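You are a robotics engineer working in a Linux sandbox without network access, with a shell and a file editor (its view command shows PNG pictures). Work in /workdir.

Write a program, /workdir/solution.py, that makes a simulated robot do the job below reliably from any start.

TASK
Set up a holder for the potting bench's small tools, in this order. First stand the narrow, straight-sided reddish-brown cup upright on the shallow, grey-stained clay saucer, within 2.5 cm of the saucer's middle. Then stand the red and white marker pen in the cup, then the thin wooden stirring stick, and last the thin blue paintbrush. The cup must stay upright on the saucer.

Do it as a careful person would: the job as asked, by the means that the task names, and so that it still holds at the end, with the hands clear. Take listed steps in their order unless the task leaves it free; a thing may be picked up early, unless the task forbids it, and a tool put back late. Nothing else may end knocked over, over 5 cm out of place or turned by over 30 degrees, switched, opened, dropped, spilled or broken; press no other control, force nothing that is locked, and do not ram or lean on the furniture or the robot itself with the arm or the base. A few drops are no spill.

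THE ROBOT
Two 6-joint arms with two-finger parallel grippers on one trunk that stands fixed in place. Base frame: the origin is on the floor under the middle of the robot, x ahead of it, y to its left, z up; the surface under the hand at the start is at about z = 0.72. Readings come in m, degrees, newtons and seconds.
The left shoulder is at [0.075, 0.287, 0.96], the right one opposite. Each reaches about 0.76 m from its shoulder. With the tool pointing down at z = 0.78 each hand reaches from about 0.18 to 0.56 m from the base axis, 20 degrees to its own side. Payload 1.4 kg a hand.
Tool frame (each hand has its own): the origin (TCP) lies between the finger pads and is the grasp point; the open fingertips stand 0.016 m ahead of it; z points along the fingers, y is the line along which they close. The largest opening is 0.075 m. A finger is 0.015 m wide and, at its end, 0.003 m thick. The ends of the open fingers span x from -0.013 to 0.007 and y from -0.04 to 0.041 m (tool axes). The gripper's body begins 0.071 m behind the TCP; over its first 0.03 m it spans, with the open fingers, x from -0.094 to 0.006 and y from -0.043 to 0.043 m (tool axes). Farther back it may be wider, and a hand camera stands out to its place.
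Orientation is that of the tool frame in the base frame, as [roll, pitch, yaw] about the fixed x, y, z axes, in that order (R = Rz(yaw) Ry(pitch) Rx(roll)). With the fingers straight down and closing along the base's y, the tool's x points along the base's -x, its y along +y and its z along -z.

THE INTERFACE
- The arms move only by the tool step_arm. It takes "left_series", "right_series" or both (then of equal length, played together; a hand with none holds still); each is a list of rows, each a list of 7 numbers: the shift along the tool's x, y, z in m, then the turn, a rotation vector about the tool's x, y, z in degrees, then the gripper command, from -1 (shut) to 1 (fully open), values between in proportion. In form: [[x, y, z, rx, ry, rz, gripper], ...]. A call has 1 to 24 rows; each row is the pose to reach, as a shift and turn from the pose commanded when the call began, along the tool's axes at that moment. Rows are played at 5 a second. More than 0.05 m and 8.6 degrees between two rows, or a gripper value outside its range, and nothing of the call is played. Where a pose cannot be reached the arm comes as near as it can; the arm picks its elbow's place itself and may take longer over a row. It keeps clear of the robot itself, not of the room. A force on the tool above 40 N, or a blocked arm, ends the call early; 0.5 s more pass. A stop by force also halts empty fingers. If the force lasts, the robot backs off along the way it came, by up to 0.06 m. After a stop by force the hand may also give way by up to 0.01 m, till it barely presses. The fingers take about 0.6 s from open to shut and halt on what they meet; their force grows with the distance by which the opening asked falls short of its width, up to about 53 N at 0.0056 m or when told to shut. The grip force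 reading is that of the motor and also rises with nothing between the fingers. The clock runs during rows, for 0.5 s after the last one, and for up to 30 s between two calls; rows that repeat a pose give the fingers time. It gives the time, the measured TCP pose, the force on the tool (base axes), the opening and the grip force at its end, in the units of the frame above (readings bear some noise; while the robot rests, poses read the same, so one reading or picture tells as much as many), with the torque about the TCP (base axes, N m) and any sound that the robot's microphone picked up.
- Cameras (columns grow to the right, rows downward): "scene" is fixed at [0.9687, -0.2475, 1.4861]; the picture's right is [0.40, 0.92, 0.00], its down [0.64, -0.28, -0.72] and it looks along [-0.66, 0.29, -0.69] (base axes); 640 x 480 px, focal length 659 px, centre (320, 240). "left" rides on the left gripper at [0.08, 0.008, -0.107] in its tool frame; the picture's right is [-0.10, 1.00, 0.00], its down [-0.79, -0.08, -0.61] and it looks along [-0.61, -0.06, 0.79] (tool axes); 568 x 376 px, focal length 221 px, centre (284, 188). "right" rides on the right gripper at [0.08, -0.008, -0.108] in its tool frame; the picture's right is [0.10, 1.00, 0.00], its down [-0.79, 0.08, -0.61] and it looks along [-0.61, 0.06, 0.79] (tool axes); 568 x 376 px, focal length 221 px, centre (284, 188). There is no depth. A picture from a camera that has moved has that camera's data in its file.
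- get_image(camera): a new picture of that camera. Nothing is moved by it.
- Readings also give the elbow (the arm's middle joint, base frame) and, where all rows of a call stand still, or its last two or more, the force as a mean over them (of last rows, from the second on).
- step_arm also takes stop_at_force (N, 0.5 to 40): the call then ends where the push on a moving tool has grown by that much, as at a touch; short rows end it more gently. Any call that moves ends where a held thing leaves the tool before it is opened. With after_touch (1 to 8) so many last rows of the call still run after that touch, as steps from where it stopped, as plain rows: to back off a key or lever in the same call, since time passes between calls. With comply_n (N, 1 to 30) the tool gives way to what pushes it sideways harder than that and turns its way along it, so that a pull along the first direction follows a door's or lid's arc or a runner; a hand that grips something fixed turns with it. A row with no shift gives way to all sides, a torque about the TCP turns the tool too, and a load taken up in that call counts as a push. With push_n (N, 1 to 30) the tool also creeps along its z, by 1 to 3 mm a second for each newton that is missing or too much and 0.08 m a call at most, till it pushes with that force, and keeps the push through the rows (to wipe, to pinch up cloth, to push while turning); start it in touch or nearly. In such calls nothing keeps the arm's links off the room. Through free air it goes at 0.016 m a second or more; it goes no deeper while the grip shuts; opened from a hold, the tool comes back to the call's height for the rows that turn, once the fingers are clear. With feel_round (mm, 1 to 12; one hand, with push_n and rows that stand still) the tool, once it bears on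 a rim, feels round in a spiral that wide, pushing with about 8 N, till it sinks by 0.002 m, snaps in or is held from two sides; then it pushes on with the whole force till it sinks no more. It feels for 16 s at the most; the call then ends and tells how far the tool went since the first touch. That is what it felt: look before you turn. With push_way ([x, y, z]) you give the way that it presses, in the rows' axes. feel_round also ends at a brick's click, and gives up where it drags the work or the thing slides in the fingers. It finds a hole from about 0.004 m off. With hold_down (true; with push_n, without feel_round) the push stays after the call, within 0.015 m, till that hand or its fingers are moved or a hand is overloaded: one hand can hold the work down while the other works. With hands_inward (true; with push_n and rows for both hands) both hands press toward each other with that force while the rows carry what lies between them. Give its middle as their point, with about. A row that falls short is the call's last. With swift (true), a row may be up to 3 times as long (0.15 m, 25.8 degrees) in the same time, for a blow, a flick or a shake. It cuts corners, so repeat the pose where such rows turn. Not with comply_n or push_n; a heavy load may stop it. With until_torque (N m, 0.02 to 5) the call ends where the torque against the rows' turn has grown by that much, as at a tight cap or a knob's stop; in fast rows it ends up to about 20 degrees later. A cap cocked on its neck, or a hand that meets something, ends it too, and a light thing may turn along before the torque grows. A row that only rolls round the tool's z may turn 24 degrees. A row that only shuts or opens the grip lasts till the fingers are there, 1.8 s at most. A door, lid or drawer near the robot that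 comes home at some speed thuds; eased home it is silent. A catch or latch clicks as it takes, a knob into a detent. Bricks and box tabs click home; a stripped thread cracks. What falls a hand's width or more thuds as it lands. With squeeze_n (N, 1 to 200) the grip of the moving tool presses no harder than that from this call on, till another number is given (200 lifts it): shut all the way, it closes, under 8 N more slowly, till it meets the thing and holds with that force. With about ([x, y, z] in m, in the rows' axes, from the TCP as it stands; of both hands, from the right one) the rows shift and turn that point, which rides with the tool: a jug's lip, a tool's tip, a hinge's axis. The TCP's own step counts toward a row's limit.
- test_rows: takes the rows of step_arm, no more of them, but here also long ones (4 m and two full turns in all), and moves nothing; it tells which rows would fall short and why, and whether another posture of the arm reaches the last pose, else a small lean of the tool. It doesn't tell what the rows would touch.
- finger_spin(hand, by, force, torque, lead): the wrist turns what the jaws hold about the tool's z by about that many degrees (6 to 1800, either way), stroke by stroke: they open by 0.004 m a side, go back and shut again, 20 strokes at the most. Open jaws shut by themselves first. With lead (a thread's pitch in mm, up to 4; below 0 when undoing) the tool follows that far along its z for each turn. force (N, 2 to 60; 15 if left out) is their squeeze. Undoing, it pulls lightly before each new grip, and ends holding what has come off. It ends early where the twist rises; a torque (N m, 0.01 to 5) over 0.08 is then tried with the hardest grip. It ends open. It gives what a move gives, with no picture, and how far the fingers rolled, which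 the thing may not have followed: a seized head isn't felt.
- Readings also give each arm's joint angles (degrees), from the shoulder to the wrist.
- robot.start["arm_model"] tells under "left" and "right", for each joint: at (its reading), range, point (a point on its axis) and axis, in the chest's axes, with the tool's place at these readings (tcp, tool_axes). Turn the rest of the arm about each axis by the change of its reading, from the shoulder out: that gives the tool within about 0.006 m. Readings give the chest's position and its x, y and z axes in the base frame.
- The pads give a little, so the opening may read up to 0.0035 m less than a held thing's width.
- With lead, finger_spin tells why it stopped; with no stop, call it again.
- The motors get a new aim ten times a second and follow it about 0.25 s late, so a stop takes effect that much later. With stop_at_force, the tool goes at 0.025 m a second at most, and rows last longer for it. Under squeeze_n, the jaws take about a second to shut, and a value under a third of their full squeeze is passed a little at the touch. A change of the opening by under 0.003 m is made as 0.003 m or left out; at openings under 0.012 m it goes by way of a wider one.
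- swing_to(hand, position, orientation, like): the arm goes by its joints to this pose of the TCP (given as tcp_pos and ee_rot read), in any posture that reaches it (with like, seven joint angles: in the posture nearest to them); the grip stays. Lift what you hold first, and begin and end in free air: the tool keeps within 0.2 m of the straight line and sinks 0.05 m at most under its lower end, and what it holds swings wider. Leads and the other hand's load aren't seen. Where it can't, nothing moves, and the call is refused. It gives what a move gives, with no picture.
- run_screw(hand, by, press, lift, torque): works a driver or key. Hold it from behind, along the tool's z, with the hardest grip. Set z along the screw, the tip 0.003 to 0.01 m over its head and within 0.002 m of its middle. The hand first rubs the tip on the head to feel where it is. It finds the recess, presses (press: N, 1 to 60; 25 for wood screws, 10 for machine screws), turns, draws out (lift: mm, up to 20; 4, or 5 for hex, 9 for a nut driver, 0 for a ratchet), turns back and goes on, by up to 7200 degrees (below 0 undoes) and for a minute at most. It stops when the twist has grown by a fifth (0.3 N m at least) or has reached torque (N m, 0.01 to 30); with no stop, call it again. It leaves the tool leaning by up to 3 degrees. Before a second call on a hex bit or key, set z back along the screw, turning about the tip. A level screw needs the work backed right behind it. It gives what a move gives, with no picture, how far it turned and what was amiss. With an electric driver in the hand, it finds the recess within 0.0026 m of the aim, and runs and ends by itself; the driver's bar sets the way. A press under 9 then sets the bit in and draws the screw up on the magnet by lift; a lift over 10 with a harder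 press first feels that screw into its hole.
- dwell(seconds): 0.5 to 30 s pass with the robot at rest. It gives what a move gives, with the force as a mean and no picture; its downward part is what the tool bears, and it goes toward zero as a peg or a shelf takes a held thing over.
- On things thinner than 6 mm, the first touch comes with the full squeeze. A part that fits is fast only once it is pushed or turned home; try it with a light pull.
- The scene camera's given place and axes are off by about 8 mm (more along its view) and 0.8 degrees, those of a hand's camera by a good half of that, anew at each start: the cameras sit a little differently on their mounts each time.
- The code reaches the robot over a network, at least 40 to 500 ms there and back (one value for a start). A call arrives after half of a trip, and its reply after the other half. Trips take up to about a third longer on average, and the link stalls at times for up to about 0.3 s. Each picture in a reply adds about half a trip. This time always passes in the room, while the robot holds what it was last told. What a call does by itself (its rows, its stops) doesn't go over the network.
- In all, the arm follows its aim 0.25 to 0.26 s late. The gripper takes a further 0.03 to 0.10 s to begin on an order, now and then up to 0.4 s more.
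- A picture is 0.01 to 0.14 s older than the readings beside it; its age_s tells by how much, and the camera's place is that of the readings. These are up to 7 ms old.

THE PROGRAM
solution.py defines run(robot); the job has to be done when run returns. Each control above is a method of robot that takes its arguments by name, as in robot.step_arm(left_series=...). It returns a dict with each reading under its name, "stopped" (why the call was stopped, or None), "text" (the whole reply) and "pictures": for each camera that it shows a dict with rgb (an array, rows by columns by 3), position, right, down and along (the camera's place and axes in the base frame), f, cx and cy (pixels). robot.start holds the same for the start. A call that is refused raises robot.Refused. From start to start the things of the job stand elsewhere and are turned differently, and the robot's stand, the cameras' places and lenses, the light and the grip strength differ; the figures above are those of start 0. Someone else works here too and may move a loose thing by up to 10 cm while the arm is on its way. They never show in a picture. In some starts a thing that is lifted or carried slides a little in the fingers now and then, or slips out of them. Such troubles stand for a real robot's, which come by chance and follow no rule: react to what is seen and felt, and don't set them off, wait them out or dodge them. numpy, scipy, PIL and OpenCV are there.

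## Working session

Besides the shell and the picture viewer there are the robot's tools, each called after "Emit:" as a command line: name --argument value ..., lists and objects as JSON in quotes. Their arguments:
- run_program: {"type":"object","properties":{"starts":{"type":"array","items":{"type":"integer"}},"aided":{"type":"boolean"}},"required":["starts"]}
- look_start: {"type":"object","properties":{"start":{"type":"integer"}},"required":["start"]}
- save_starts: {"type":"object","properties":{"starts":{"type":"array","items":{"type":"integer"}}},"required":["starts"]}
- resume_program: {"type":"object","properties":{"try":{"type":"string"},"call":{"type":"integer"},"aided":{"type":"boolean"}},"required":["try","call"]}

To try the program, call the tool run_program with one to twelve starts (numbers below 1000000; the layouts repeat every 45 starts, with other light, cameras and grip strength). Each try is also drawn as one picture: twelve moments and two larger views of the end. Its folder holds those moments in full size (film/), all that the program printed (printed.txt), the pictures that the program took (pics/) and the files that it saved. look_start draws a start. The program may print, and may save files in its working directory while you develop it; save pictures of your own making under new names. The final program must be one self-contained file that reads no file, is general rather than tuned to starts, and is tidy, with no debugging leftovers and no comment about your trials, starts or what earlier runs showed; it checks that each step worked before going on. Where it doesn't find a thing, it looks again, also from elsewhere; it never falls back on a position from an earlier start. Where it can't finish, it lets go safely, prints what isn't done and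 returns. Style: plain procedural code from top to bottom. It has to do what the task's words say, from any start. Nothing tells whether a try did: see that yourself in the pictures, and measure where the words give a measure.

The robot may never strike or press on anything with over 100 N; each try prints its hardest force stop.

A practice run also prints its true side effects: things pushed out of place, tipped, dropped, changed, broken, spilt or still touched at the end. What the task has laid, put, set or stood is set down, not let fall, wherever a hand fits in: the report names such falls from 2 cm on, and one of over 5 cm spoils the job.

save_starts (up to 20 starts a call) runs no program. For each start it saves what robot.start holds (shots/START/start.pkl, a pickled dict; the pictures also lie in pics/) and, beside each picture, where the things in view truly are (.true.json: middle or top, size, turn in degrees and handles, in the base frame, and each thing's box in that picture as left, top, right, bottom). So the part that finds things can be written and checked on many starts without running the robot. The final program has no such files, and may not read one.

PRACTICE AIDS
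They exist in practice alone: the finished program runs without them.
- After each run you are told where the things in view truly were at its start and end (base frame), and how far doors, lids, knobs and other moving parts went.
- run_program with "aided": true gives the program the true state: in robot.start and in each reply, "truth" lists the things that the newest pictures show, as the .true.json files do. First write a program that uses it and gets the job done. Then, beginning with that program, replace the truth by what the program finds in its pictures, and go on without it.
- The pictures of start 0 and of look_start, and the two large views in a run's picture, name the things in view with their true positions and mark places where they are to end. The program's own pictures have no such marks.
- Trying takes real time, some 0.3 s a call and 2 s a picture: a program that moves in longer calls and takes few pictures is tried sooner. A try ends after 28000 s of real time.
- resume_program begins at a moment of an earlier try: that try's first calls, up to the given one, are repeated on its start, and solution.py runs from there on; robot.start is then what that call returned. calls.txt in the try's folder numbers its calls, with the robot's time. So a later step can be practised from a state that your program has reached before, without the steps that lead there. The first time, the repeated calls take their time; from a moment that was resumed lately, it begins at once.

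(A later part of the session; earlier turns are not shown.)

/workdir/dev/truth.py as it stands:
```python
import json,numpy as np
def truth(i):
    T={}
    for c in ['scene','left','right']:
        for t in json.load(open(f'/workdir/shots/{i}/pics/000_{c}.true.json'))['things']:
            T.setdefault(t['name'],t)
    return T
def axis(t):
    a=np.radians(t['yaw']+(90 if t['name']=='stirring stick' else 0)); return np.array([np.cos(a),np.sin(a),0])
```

```bash
mkdir -p /workdir/src; cd /workdir/src; cat > 00_head.py <<'E'
"""Stand the cup on the saucer, then the marker, the stick and the brush in the cup.

The bench's texture serves as a map: every hand picture is matched to it, which gives the
true pose of that hand whatever its motors read. Things are found by fitting their outlines
to the pictures, and every grasp and path is chosen among sampled ones for reach and room.
A thing's pose is its foot (the middle of one end) and its axis. Units are m and rad.
"""
from types import SimpleNamespace as Record

import cv2
import numpy as np
from scipy import ndimage
from scipy.optimize import least_squares
from scipy.spatial.transform import Rotation

BENCH = 0.72
UP = np.array([0.0, 0.0, 1.0])
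HANDS = ("left", "right")
OTHER = {"left": "right", "right": "left"}
DEG = np.pi / 180
RNG = np.random.default_rng(0)


# ---------------------------------------------------------------- geometry and kinematics

ARM_BASE = {"left": np.array([0.06, 0.3, 0.96]), "right": np.array([0.06, -0.3, 0.96])}
SHOULDER, UPPER_ARM, FOREARM, FOREARM_KINK, WRIST_LINK = 0.02, 0.264, 0.2522, 13.76 * DEG, 0.074
WRIST_TO_TCP = np.array([0.044, 0.0, 0.1663])
JOINT_LOW = np.array([-148, -88, 26, -88, -88, -118]) * DEG
JOINT_HIGH = np.array([148, 118, 175, 88, 88, 118]) * DEG
FULL_OPENING = 0.075


def dot(a, b):
    return np.einsum("...i,...i->...", a, b)


def norm(v):
    return np.sqrt(dot(v, v))


def unit(v):
    return v / np.maximum(norm(v), 1e-9)[..., None]


def turn(rotvec):
    return Rotation.from_rotvec(rotvec).as_matrix()


def rotvec(R):
    return Rotation.from_matrix(R).as_rotvec()


def apply(R, v):
    return np.einsum("...ij,...j->...i", R, v)


def heading(angle):
    """The level unit vector at that azimuth."""
    return np.stack([np.cos(angle), np.sin(angle), np.zeros_like(angle)], -1)


def azimuth(v):
    return np.arctan2(v[..., 1], v[..., 0])


def forward(hand, q):
    """TCP position, tool axes, and the shoulder, elbow, fourth joint, wrist and fifth axis."""
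    q1, q2, q3, q4, q5, q6 = (q[..., i, None] for i in range(6))
    out, side = heading(q1[..., 0]), heading(q1[..., 0] + np.pi / 2)

    def link(angle):
        return np.sin(angle) * out + np.cos(angle) * UP

    pitch = q2 + q3 + q4
    shoulder = ARM_BASE[hand] + SHOULDER * out
    elbow = shoulder + UPPER_ARM * link(q2)
    fourth = elbow + FOREARM * link(q2 + q3 - FOREARM_KINK)
    wrist = fourth + WRIST_LINK * link(pitch)
    z = np.cos(q5) * link(pitch) + np.sin(q5) * side
    fifth_axis = link(pitch + np.pi / 2)
    x = np.cos(q6) * fifth_axis + np.sin(q6) * np.cross(z, fifth_axis)
    R = np.stack([x, np.cross(z, x), z], -1)
    return wrist + R @ WRIST_TO_TCP, R, (shoulder, elbow, fourth, wrist, fifth_axis)


def inverse(hand, p, R):
    """Elbow-up joint angles. Out of reach, the third one falls below its range."""
    wrist = p - R @ WRIST_TO_TCP - ARM_BASE[hand]
    q1 = azimuth(wrist)
    out, side = heading(q1), heading(q1 + np.pi / 2)
    x, z = R[..., 0], R[..., 2]
    q5 = np.arcsin(np.clip(dot(z, side), -1, 1))
    pitch = np.arctan2(dot(z, out), z[..., 2]) % (2 * np.pi)
    fifth_axis = np.cos(pitch)[..., None] * out - np.sin(pitch)[..., None] * UP
    q6 = np.arctan2(dot(x, np.cross(z, fifth_axis)), dot(x, fifth_axis))
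    far = dot(wrist, out) - SHOULDER - WRIST_LINK * np.sin(pitch)
    high = wrist[..., 2] - WRIST_LINK * np.cos(pitch)
    cosine = (far**2 + high**2 - UPPER_ARM**2 - FOREARM**2) / (2 * UPPER_ARM * FOREARM)
    bend = np.arccos(np.clip(cosine, -1, 1))
    q2 = np.arctan2(far, high) - np.arctan2(FOREARM * np.sin(bend), UPPER_ARM + FOREARM * np.cos(bend))
    q3 = bend + FOREARM_KINK
    return np.stack([q1, q2, q3, pitch - q2 - q3, q5, q6], -1)


def joint_room(q):
    return np.minimum(q - JOINT_LOW, JOINT_HIGH - q).min(-1)


def pose_gap(pose, start):
    """Shift and rotation vector, in base axes, from one pose to another."""
    return np.concatenate([pose[0] - start[0], rotvec(pose[1] @ np.swapaxes(start[1], -1, -2))], -1)


def jacobian(hand, q):
    return pose_gap(forward(hand, q + 1e-5 * np.eye(6)), forward(hand, q)).T / 1e-5


E
cat > 10_pics.py <<'E'
# ---------------------------------------------------------------- pictures

RED, CLAY, WOOD, BLUE, WHITE, LIGHT = range(6)
HUES = ((0, 16, 0.45), (-32, 24, 0.25), (-74, 36, 0.18), (120, 35, 0.25))  # hue, half width, full chroma
GUTTER = 3
GRIPPER_IN_PICTURE = np.array([[205, 130], [365, 130], [510, 255], [460, 376], [110, 376], [60, 255]])


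def project(camera, points):
    seen = (points - camera.t) @ camera.R
    return camera.centre + camera.f * seen[..., :2] / np.maximum(seen[..., 2:], 1e-4)


def back_project(camera, pixels, height=BENCH):
    """Where the pixels' rays meet a level plane; rays that miss it end far away."""
    flat = (pixels - camera.centre) / camera.f
    rays = np.concatenate([flat, np.ones_like(flat[..., :1])], -1) @ camera.R.T
    return camera.t + rays * (height - camera.t[2]) / np.minimum(rays[..., 2:], -1e-3)


def shifted(camera, change):
    """The camera moved by a shift and a rotation vector."""
    return Record(t=camera.t + change[:3], R=turn(change[3:6]) @ camera.R, f=camera.f, centre=camera.centre)


def in_work_area(points):
    return (points[..., 0] > 0.1) & (points[..., 0] < 0.9) & (np.abs(points[..., 1]) < 0.7)


def make_view(name, picture):
    """A picture as colour maps, white-balanced on the bench, with the pose of its camera."""
    axes = np.stack([picture["right"], picture["down"], picture["along"]], 1)
    view = Record(name=name, t=np.array(picture["position"], float), R=Rotation.from_matrix(axes).as_matrix(),
                  f=picture["f"], centre=np.array([picture["cx"], picture["cy"]]) - 0.5)
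    rgb = cv2.GaussianBlur(picture["rgb"].astype(np.float32), (0, 0), 0.5) + 8
    rows, columns = view.shape = rgb.shape[:2]
    view.open = np.ones(view.shape, np.uint8)
    if name in HANDS:
        cv2.fillPoly(view.open, [GRIPPER_IN_PICTURE], 0)
    grey = rgb.mean(2)
    colour = np.log(np.dstack([rgb[..., 0] / rgb[..., 1], rgb[..., 2] / rgb[..., 1], grey]))
    middling = (grey > 100) & (grey < 215)
    pixels = np.dstack(np.meshgrid(np.arange(columns), np.arange(rows)))
    bench = middling & (view.open > 0) & in_work_area(back_project(view, pixels))
    sample = colour[bench if bench.sum() > 2000 else grey >= np.median(grey)][::7]
    white = np.median(sample, 0)
    off_white = norm(sample[:, :2] - white[:2])
    white = np.median(sample[off_white <= np.median(off_white)], 0)
    a, b, light = np.moveaxis(colour - white, -1, 0)
    hue, chroma = np.degrees(np.arctan2(b, a)), np.hypot(a, b)
    maps = [np.clip(2 - 2 * np.abs(hue - middle) / half, 0, 1) * np.clip((chroma - 0.04) / full, 0, 1)
            for middle, half, full in HUES]
    maps[WOOD] *= np.clip(3 + 4 * light, 0, 1)
    maps.append(np.clip(light / 0.35, 0, 1) * np.clip(2 - chroma / 0.17, 0, 1))
    maps.append(light)
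    view.maps = np.stack(maps).astype(np.float32)
    view.softened = {}
    blurred = cv2.GaussianBlur(colour - white, (0, 0), 0.9)
    bare = (norm(blurred[..., :2]) < 0.11) & (blurred[..., 2] > -0.65) & (grey < 240) & (view.open > 0)
    view.bare = cv2.morphologyEx(bare.astype(np.uint8), cv2.MORPH_CLOSE, np.ones((3, 3), np.uint8))
    return view


def read_maps(view, pixels, channel, blur):
    """The colour maps at those pixels, one channel for each column; NaN outside the picture."""
    if blur not in view.softened:
        maps = [cv2.GaussianBlur(m, (0, 0), blur) if blur else m for m in view.maps]
        view.softened[blur] = np.vstack([np.pad(m, GUTTER, constant_values=np.nan) for m in maps])
    rows, columns = view.shape
    u = np.clip(pixels[..., 0], -2, columns + 1) + GUTTER
    v = np.clip(pixels[..., 1], -2, rows + 1) + GUTTER + channel * (rows + 2 * GUTTER)
    return cv2.remap(view.softened[blur], u.astype(np.float32), v.astype(np.float32), cv2.INTER_LINEAR)


def climb(score, x, spread, blurs=(2, 2, 1, 1, 0, 0, 0), tries=200):
    """Maximise score(candidates, blur) by sampling ever closer round the best ones."""
    spread = np.diag(np.square(spread))
    for blur in blurs:
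        candidates = RNG.multivariate_normal(x, spread, tries, method="cholesky")
        candidates[0] = x
        best = candidates[np.argsort(-score(candidates, blur))[:max(10, tries // 40)]]
        x = np.average(best, 0, 0.75 ** np.arange(len(best)))
        spread = 0.2 * spread + 0.7 * np.cov(best.T)
    return x, score(x[None], 0)[0]


E
cat > 30_things.py <<'E'
# ---------------------------------------------------------------- finding things

def sides(start, end, radii, count, channel, weight=1.0):
    """Outline samples (height, radius, angle, channel, weight) along both sides of a round body."""
    return [(start + (end - start) * k, np.interp(k, (0, 1), radii), angle, channel, weight)
            for k in (np.arange(count) + 0.5) / count for angle in (0, np.pi)]


def arc(height, radius, first, last, count, channel, weight=1.0):
    """Outline samples on a circle; 90 degrees is where it bulges toward the top in a picture."""
    return [(height, radius, angle * DEG, channel, weight) for angle in np.linspace(first, last, count)]


def shape(length, radius, tint, tint_at, outline):
    outline = np.array(outline, np.float32)
    outline[:, 4] /= np.abs(outline[:, 4]).sum()
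    return Record(length=length, radius=radius, tint=tint, tint_at=tint_at, outline=outline.T)


CUP_BORE, CUP_FLOOR, SAUCER_FLOOR = 0.026, 0.005, 0.005
SHAPES = {
    "cup": shape(0.08, 0.03, CLAY, 0.05,
                 sides(0.005, 0.078, (0.03, 0.03), 8, CLAY) + arc(0.079, 0.03, 15, 165, 9, CLAY)
                 + arc(0.001, 0.03, 200, 340, 7, CLAY, 0.7) + arc(0.08, CUP_BORE, 10, 350, 18, LIGHT, -0.7)),
    "saucer": shape(0.02, 0.07, CLAY, 0.01,
                    arc(0.02, 0.07, -20, 200, 24, CLAY) + arc(0.02, 0.07, 210, 330, 10, CLAY, 0.3)
                    + arc(0.02, 0.07, 205, 335, 12, LIGHT, 0.7)),
    "marker": shape(0.135, 0.009, RED, 0.022,
                    sides(0.003, 0.044, (0.009, 0.009), 5, RED) + sides(0.05, 0.126, (0.0085, 0.0085), 7, WHITE, 0.8)
                    + sides(0.129, 0.135, (0.007, 0.007), 1, RED) + arc(0.001, 0.007, 240, 300, 3, RED)
                    + arc(0.135, 0.006, 60, 120, 3, RED)),
    "stick": shape(0.181, 0.004, WOOD, 0.09,
                   sides(0, 0.181, (0.004, 0.004), 16, WOOD) + arc(0, 0.003, 270, 270, 1, WOOD, 3)
                   + arc(0.181, 0.003, 90, 90, 1, WOOD, 3)),
    "brush": shape(0.225, 0.0045, BLUE, 0.09,
                   sides(0, 0.13, (0.0017, 0.0045), 11, BLUE) + sides(0.13, 0.165, (0.0045, 0.0037), 4, BLUE)
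                   + sides(0.199, 0.217, (0.003, 0.002), 2, WOOD) + arc(0, 0.001, 270, 270, 1, BLUE, 2)
                   + arc(0.165, 0.001, 90, 90, 1, BLUE, 4)),
}
RODS = ("marker", "stick", "brush")


def outline_score(name, foot, axis, view, blur):
    """How well each pose's outline parts the thing's colours from the rest, from 0 to about 1."""
    height, radius, angle, channel, weight = SHAPES[name].outline
    foot, axis = ((foot - view.t) @ view.R).astype(np.float32), (axis @ view.R).astype(np.float32)
    middle = foot + axis * (SHAPES[name].length / 2)
    sight, across = unit(middle), unit(np.cross(axis, middle))
    endwise = dot(axis, sight)[:, None]
    upward = unit(axis - endwise * sight)
    bulge = np.cross(axis, across)
    bulge *= np.where(dot(bulge, upward) < 0, -1, 1).astype(np.float32)[:, None]
    cos, sin = np.cos(angle), np.sin(angle)
    is_side = np.abs(sin) < 1e-3
    tangent = 1 / np.sqrt(np.maximum(1 - (radius / np.maximum(np.abs(dot(foot, bulge)), 1e-3)[:, None]) ** 2, 0.5))
    sideways = radius * cos * np.where(is_side, tangent, 1)
    flat_cos = cos * (np.abs(endwise) + 0.05)
    step = (1.3 + 1.2 * blur) * middle[:, 2:] / view.f
    pair = []
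    for reach in (-np.minimum(step, np.where(is_side, radius, 1)), step):
        reach = reach / np.hypot(flat_cos, sin)
        x, y, z = (foot[:, i, None] + height * axis[:, i, None] + (sideways + reach * flat_cos) * across[:, i, None]
                   + radius * sin * bulge[:, i, None] + reach * sin * upward[:, i, None] for i in range(3))
        scale = view.f / np.maximum(z, 1e-4)
        pair.append(read_maps(view, np.dstack([x * scale, y * scale]) + view.centre, channel, blur))
    inside, outside = pair
    contrast = np.where(channel == LIGHT, np.clip(2.5 * (inside - outside), -1, 1), inside - 1.4 * outside)
    return np.nan_to_num(contrast) @ weight


def fit(name, views, to_pose, starts, spread, penalty=None, keep=4):
    """The pose to_pose(x) that fits all views best, searched from the most promising starts."""
    def score(x, blur):
        foot, axis = to_pose(x)
        total = sum(outline_score(name, foot, axis, view, blur) for view in views)
        return total - penalty(x) if penalty else total

    rough = np.concatenate([score(starts[i:i + 4000], 2) for i in range(0, len(starts), 4000)])
    found = []
    for _ in range(keep):
        x = starts[np.argmax(rough)]
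        found.append(climb(score, x, spread))
        rough[norm((starts - x) / spread) < 3] = -np.inf
    x = climb(score, max(found, key=lambda f: f[1])[0], 0.4 * np.array(spread), (1, 0, 0, 0, 0))[0]
    foot, axis = to_pose(x[None])
    scores = [outline_score(name, foot, axis, view, 0)[0] for view in views]
    return Record(foot=foot[0], axis=axis[0], x=x, scores=scores, quality=max(scores))


def tinted_spots(name, views, height, count):
    """Random points on a level plane that show the thing's main colour in one of the views."""
    spots = [np.array([[0.4, 0.0, height]])]
    for view in views:
        tint = view.maps[SHAPES[name].tint]
        if name in RODS:
            tint = tint - cv2.GaussianBlur(tint, (0, 0), 10)
        points = back_project(view, np.argwhere(tint > 0.3)[:, ::-1], height)
        spots.append(points[in_work_area(points)])
    spots = np.unique(np.round(np.concatenate(spots) / 0.002), axis=0) * 0.002
    return spots[RNG.integers(len(spots), size=count)]


def find_lying(name, views, near=None):
    """A thing that lies on the bench, anywhere or close to a pose."""
    body = SHAPES[name]

    def to_pose(x):
        axis = heading(x[:, 2])
        return np.c_[x[:, :2], np.full(len(x), BENCH + body.radius)] - body.tint_at * axis, axis

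    if near is None:
        starts = np.c_[tinted_spots(name, views, BENCH + body.radius, 30000)[:, :2], RNG.uniform(-np.pi, np.pi, 30000)]
    else:
        x = np.r_[(near.foot + body.tint_at * near.axis)[:2], azimuth(near.axis)]
        starts = x + RNG.normal(size=(1000, 3)) * [0.004, 0.004, 0.04]
    return fit(name, views, to_pose, starts, [0.005, 0.005, 0.04], keep=6 if near is None else 1)


def find_standing(name, views, height, near=None):
    """The cup or the saucer, upright at that height, anywhere or close to a point."""
    def to_pose(x):
        return np.c_[x, np.full(len(x), height)], np.tile(UP, (len(x), 1))

    if near is None:
        starts = tinted_spots(name, views, height + SHAPES[name].tint_at, 12000)[:, :2]
        starts = starts + RNG.normal(size=starts.shape) * SHAPES[name].radius / 3
    else:
        starts = near[:2] + RNG.normal(size=(1000, 2)) * 0.01
    return fit(name, views, to_pose, starts, [0.004, 0.004], keep=4 if near is None else 1)


E
cat > ../dev/core.py <<'E'
import glob,os
for _f in sorted(glob.glob('/workdir/src/[0-9]*.py')):
    exec(compile(open(_f).read(),_f,'exec'))
E
cat > ../dev/t_find.py <<'E'
import sys; sys.path.insert(0,'/workdir/dev'); sys.path.insert(0,'/workdir')
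from core import *
import truth as TR, pickle, time
NM={'cup':'stick cup','saucer':'clay saucer','marker':'marker pen','stick':'stirring stick','brush':'art brush'}
for i in range(int(sys.argv[1]),int(sys.argv[2])):
    s=pickle.load(open(f'/workdir/shots/{i}/start.pkl','rb')); T=TR.truth(i); t0=time.time()
    v=make_view('scene',s['pictures']['scene']); o=f'{i:2d}'
    for n in NM:
        r=find_lying(n,[v]) if n in RODS else find_standing(n,[v],BENCH)
        c=r.foot+r.axis*SHAPES[n].length/2; e=(c-T[NM[n]]['centre'])[:2]*1000
        a=np.degrees(azimuth(r.axis)-azimuth(TR.axis(T[NM[n]]))); a=(a+90)%180-90 if n=='stick' else (a+180*(n=='marker')+180)%360-180
        o+=f' | {n[:3]} {e[0]:4.0f} {e[1]:4.0f} '+(f'{a:4.0f} ' if n in RODS else '')+f'q{r.quality:.2f}'
    print(o,'%.1fs'%(time.time()-t0),flush=True)
E
cd ../dev; export OMP_NUM_THREADS=1; (python3 t_find.py 0 30 > ../tmp/o1.txt & python3 t_find.py 30 60 > ../tmp/o2.txt; wait); cat ../tmp/o1.txt ../tmp/o2.txt
```

```text
 0 | cup    8   -0 q0.56 | sau   11   -1 q0.67 | mar   11   -2   -1 q0.69 | sti   13   -1   -0 q0.57 | bru   10   -1    1 q0.75 0.7s
 1 | cup  -21   20 q0.80 | sau  -20   14 q0.37 | mar  -20   12   -0 q0.64 | sti  -30   15    2 q0.63 | bru  -12    9    2 q0.63 0.6s
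 2 | cup   11   22 q0.62 | sau   11   23 q0.34 | mar   11   19    0 q0.68 | sti   13   31    0 q0.54 | bru    9   24    0 q0.61 0.6s
 3 | cup   -5   22 q0.67 | sau   -3   26 q0.45 | mar   -9   28   -1 q0.61 | sti   -2   25   -1 q0.67 | bru   -5   30    1 q0.67 0.6s
 4 | cup  -15  -18 q0.71 | sau  -18   -9 q0.24 | mar  -33  -20   -1 q0.65 | sti  -17  -10    0 q0.56 | bru  -29  -16    1 q0.65 0.6s
 5 | cup    1   20 q0.62 | sau    4   21 q0.72 | mar    9   26    0 q0.84 | sti   -1   18    0 q0.60 | bru    6   19   -0 q0.69 0.7s
 6 | cup   10   -4 q0.60 | sau   11   -6 q0.71 | mar   12   -5   -1 q0.76 | sti   11   -6   -0 q0.70 | bru   15   -2   -1 q0.67 0.7s
 7 | cup    8  -13 q0.72 | sau   12  -16 q0.81 | mar    9  -14    0 q0.73 | sti   13  -18    0 q0.65 | bru   16  -17    1 q0.74 0.6s
 8 | cup   11  -11 q0.68 | sau    9   -6 q0.29 | mar    7  -14   -1 q0.65 | sti    7   -3   -0 q0.57 | bru    5  -12   -2 q0.66 0.7s
 9 | cup    5   -1 q0.68 | sau    9   -0 q0.64 | mar   10    1    0 q0.72 | sti    5   -2   -0 q0.44 | bru    6   -4    1 q0.67 0.7s
10 | cup   10   10 q0.49 | sau    8   10 q0.39 | mar   13    8   -0 q0.77 | sti  -37   53    0 q0.29 | bru   10    7    1 q0.69 0.6s
11 | cup    8   -9 q0.62 | sau   10  -10 q0.68 | mar    9   -9   -0 q0.73 | sti   10  -10    0 q0.60 | bru   11  -10    1 q0.69 0.6s
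12 | cup    3   11 q0.68 | sau    5   13 q0.49 | mar   -4   10   -1 q0.64 | sti    6   13   -0 q0.66 | bru    1   14    2 q0.70 0.6s
13 | cup   23    5 q0.73 | sau   31    3 q0.78 | mar   35    4    1 q0.83 | sti   22    2    0 q0.78 | bru   36    3    0 q0.69 0.6s
14 | cup    7    6 q0.68 | sau   13    4 q0.85 | mar   13    7   -1 q0.82 | sti   10    2   -0 q0.70 | bru   13    5   -0 q0.69 0.6s
15 | cup   17    2 q0.69 | sau   20    4 q0.59 | mar   18    3   -0 q0.67 | sti   18    3   -0 q0.66 | bru   19    1    1 q0.74 0.6s
16 | cup    1    1 q0.63 | sau    5   -2 q0.73 | mar    7   -0   -0 q0.85 | sti    3   -4    0 q0.64 | bru    5    0   -1 q0.75 0.6s
17 | cup  -17    6 q0.76 | sau  -17    6 q0.54 | mar  -16    4    1 q0.72 | sti  -24    8    0 q0.51 | bru  -19    6   -0 q0.68 0.6s
18 | cup    3   -7 q0.64 | sau    2   -6 q0.55 | mar    3   -6   -1 q0.76 | sti    1   -5    0 q0.65 | bru    4  -10   -0 q0.65 0.6s
19 | cup    6    4 q0.65 | sau    4    8 q0.51 | mar   -2    8   -0 q0.67 | sti    7    8   -0 q0.58 | bru    1    9   -1 q0.73 0.6s
20 | cup    1    4 q0.59 | sau    4    0 q0.69 | mar    9    1    0 q0.83 | sti    2    1    1 q0.69 | bru    7    0    1 q0.79 0.6s
21 | cup   -4    7 q0.67 | sau   -8    5 q0.51 | mar  -11   -0    3 q0.75 | sti  -10    5    1 q0.53 | bru  -18    0    1 q0.73 0.7s
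22 | cup   -3    4 q0.67 | sau   -0    6 q0.58 | mar   -2    6    0 q0.68 | sti   -0    6   -0 q0.65 | bru   -0    6    1 q0.74 0.8s
23 | cup    8  -18 q0.75 | sau    7  -18 q0.70 | mar    6  -24   -0 q0.59 | sti    5  -16    0 q0.77 | bru    3  -20   -0 q0.72 0.6s
24 | cup  -15   -8 q0.71 | sau  -17   -8 q0.64 | mar  -14   -6   -1 q0.74 | sti  -19   -9    1 q0.61 | bru  -17   -5    1 q0.62 0.6s
25 | cup   18   -0 q0.59 | sau   19   -2 q0.68 | mar   23    1   -0 q0.76 | sti   18   -1   -0 q0.60 | bru   22   -3   -1 q0.72 0.6s
26 | cup   12    8 q0.69 | sau   15    8 q0.60 | mar   14    8    0 q0.74 | sti   15    8    0 q0.63 | bru   16   10    1 q0.76 0.6s
27 | cup  -10    2 q0.61 | sau   -9    1 q0.61 | mar   -8    2   -1 q0.72 | sti   -8    2   -0 q0.57 | bru   -9    3    1 q0.66 0.6s
28 | cup   -5   11 q0.64 | sau   -3   13 q0.31 | mar  -10   18    1 q0.57 | sti   -2   17   -0 q0.52 | bru  -12   19    1 q0.71 0.6s
29 | cup    1    4 q0.70 | sau    2    1 q0.73 | mar    3    2   -1 q0.72 | sti    0    3    0 q0.69 | bru    3    3   -1 q0.69 0.6s
30 | cup   -5    2 q0.72 | sau    0    6 q0.68 | mar   -5    4   -1 q0.80 | sti   -2    2   -1 q0.74 | bru   -0    7    0 q0.82 0.7s
31 | cup   14    1 q0.72 | sau   18    0 q0.71 | mar   20   -0    1 q0.81 | sti   14   -1    0 q0.69 | bru   18   -3   -1 q0.75 0.6s
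32 | cup    7   27 q0.68 | sau    6   20 q0.83 | mar    7   22    0 q0.83 | sti    4   19    0 q0.78 | bru   12   21    2 q0.72 0.7s
33 | cup   -8   11 q0.74 | sau   -8   12 q0.66 | mar   -8   12    1 q0.71 | sti   -9   12    1 q0.57 | bru  -16   13   -1 q0.71 0.7s
34 | cup   -4   23 q0.69 | sau   -2   25 q0.69 | mar   -3   26    2 q0.73 | sti   -6   22    1 q0.74 | bru   -6   18    2 q0.72 0.7s
35 | cup    1    5 q0.71 | sau    1    7 q0.63 | mar    1    3   -1 q0.68 | sti   -0    9    1 q0.72 | bru    0    4    2 q0.82 0.7s
36 | cup    6  -10 q0.71 | sau    5  -11 q0.62 | mar    4  -13   -0 q0.78 | sti    5  -10    0 q0.66 | bru    5  -14   -1 q0.67 0.7s
37 | cup  -10  -10 q0.69 | sau   -8   -5 q0.35 | mar  -15   -6   -1 q0.65 | sti   -6   -0   -0 q0.61 | bru  -18   -2   -0 q0.56 0.7s
38 | cup    9    4 q0.65 | sau   12    5 q0.55 | mar   12    4   -1 q0.78 | sti    7    4    0 q0.65 | bru   12    4    0 q0.72 0.7s
39 | cup   14   12 q0.78 | sau   14   13 q0.51 | mar   11   13   -2 q0.60 | sti   11   15   -0 q0.56 | bru   12   14    1 q0.72 0.7s
40 | cup    3    8 q0.62 | sau    6    8 q0.79 | mar    6   12   -0 q0.75 | sti    5    6   -1 q0.70 | bru    8    9    1 q0.71 0.6s
41 | cup   10   -6 q0.54 | sau   13  -13 q0.54 | mar   17  -14   -1 q0.78 | sti    8   -9    1 q0.56 | bru   12  -11    1 q0.67 0.6s
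42 | cup  -14    1 q0.70 | sau  -13   -1 q0.75 | mar  -12   -1    0 q0.69 | sti  -15   -3    0 q0.73 | bru  -16   -8   -0 q0.68 0.6s
43 | cup  -11    8 q0.73 | sau  -12    7 q0.68 | mar  -12    7   -1 q0.70 | sti  -14    9    0 q0.71 | bru  -13    6   -0 q0.71 0.6s
44 | cup    4    8 q0.66 | sau    9    4 q0.59 | mar    8    8   -0 q0.69 | sti    6    6    0 q0.55 | bru    8    7    0 q0.73 0.6s
45 | cup   14    2 q0.72 | sau    9    1 q0.59 | mar   14   -1    1 q0.82 | sti    9    1    0 q0.45 | bru   10   -3    1 q0.73 0.6s
46 | cup   20   10 q0.64 | sau   13   11 q0.52 | mar   14    5   -2 q0.68 | sti   15   12   -1 q0.51 | bru   11    8   -1 q0.62 0.6s
47 | cup  -16    2 q0.79 | sau   -6    6 q0.42 | mar  -18    4   -2 q0.69 | sti   -5    7   -1 q0.52 | bru  -17    8   -2 q0.66 0.7s
48 | cup    1    8 q0.57 | sau    5    5 q0.65 | mar    0   12   -1 q0.75 | sti   -0    5   -0 q0.65 | bru    2    5    1 q0.70 0.6s
49 | cup    9    8 q0.52 | sau   12    4 q0.61 | mar   16    5   -0 q0.83 | sti    6    4    0 q0.55 | bru   14    1    3 q0.70 0.6s
50 | cup   -2   -1 q0.72 | sau   -2   -1 q0.68 | mar   -1   -3   -0 q0.76 | sti   -3   -1    0 q0.65 | bru   -2   -2   -1 q0.68 0.6s
51 | cup    8    2 q0.54 | sau    3   -3 q0.68 | mar    5   -2   -0 q0.80 | sti   -1   -1    1 q0.73 | bru    9   -1    0 q0.70 0.7s
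52 | cup   14  -13 q0.67 | sau   13  -14 q0.61 | mar   17  -19    0 q0.70 | sti    8  -14    1 q0.66 | bru   10  -19    2 q0.66 0.7s
53 | cup    2   -1 q0.66 | sau    6   -4 q0.72 | mar    7    0   -1 q0.77 | sti    4   -3   -0 q0.57 | bru    5    3   -0 q0.70 0.6s
54 | cup  -17   -2 q0.72 | sau  -14   -3 q0.74 | mar  -15   -3   -0 q0.69 | sti  -14   -5    0 q0.66 | bru  -14   -3    1 q0.77 0.6s
55 | cup  -20    0 q0.66 | sau  -17    3 q0.32 | mar  -21   -0   -1 q0.66 | sti  -14    7   -1 q0.53 | bru  -28    7   -2 q0.60 0.6s
56 | cup    5   -1 q0.56 | sau   10   -5 q0.54 | mar    9    1   -0 q0.81 | sti   20  -19   -1 q0.49 | bru   11   -5    1 q0.77 0.6s
57 | cup   -1   -3 q0.57 | sau   12   -8 q0.61 | mar    1   -0   -2 q0.71 | sti    8   -7   -1 q0.50 | bru   11    1   -0 q0.76 0.6s
58 | cup    0   -6 q0.66 | sau    0   -8 q0.50 | mar    2  -11    2 q0.69 | sti   -2   -7    1 q0.62 | bru   -2  -13    0 q0.67 0.6s
59 | cup  -16   -8 q0.62 | sau  -12  -10 q0.70 | mar  -15   -9   -0 q0.77 | sti  -16  -13    0 q0.62 | bru  -17  -12    1 q0.67 0.6s
```

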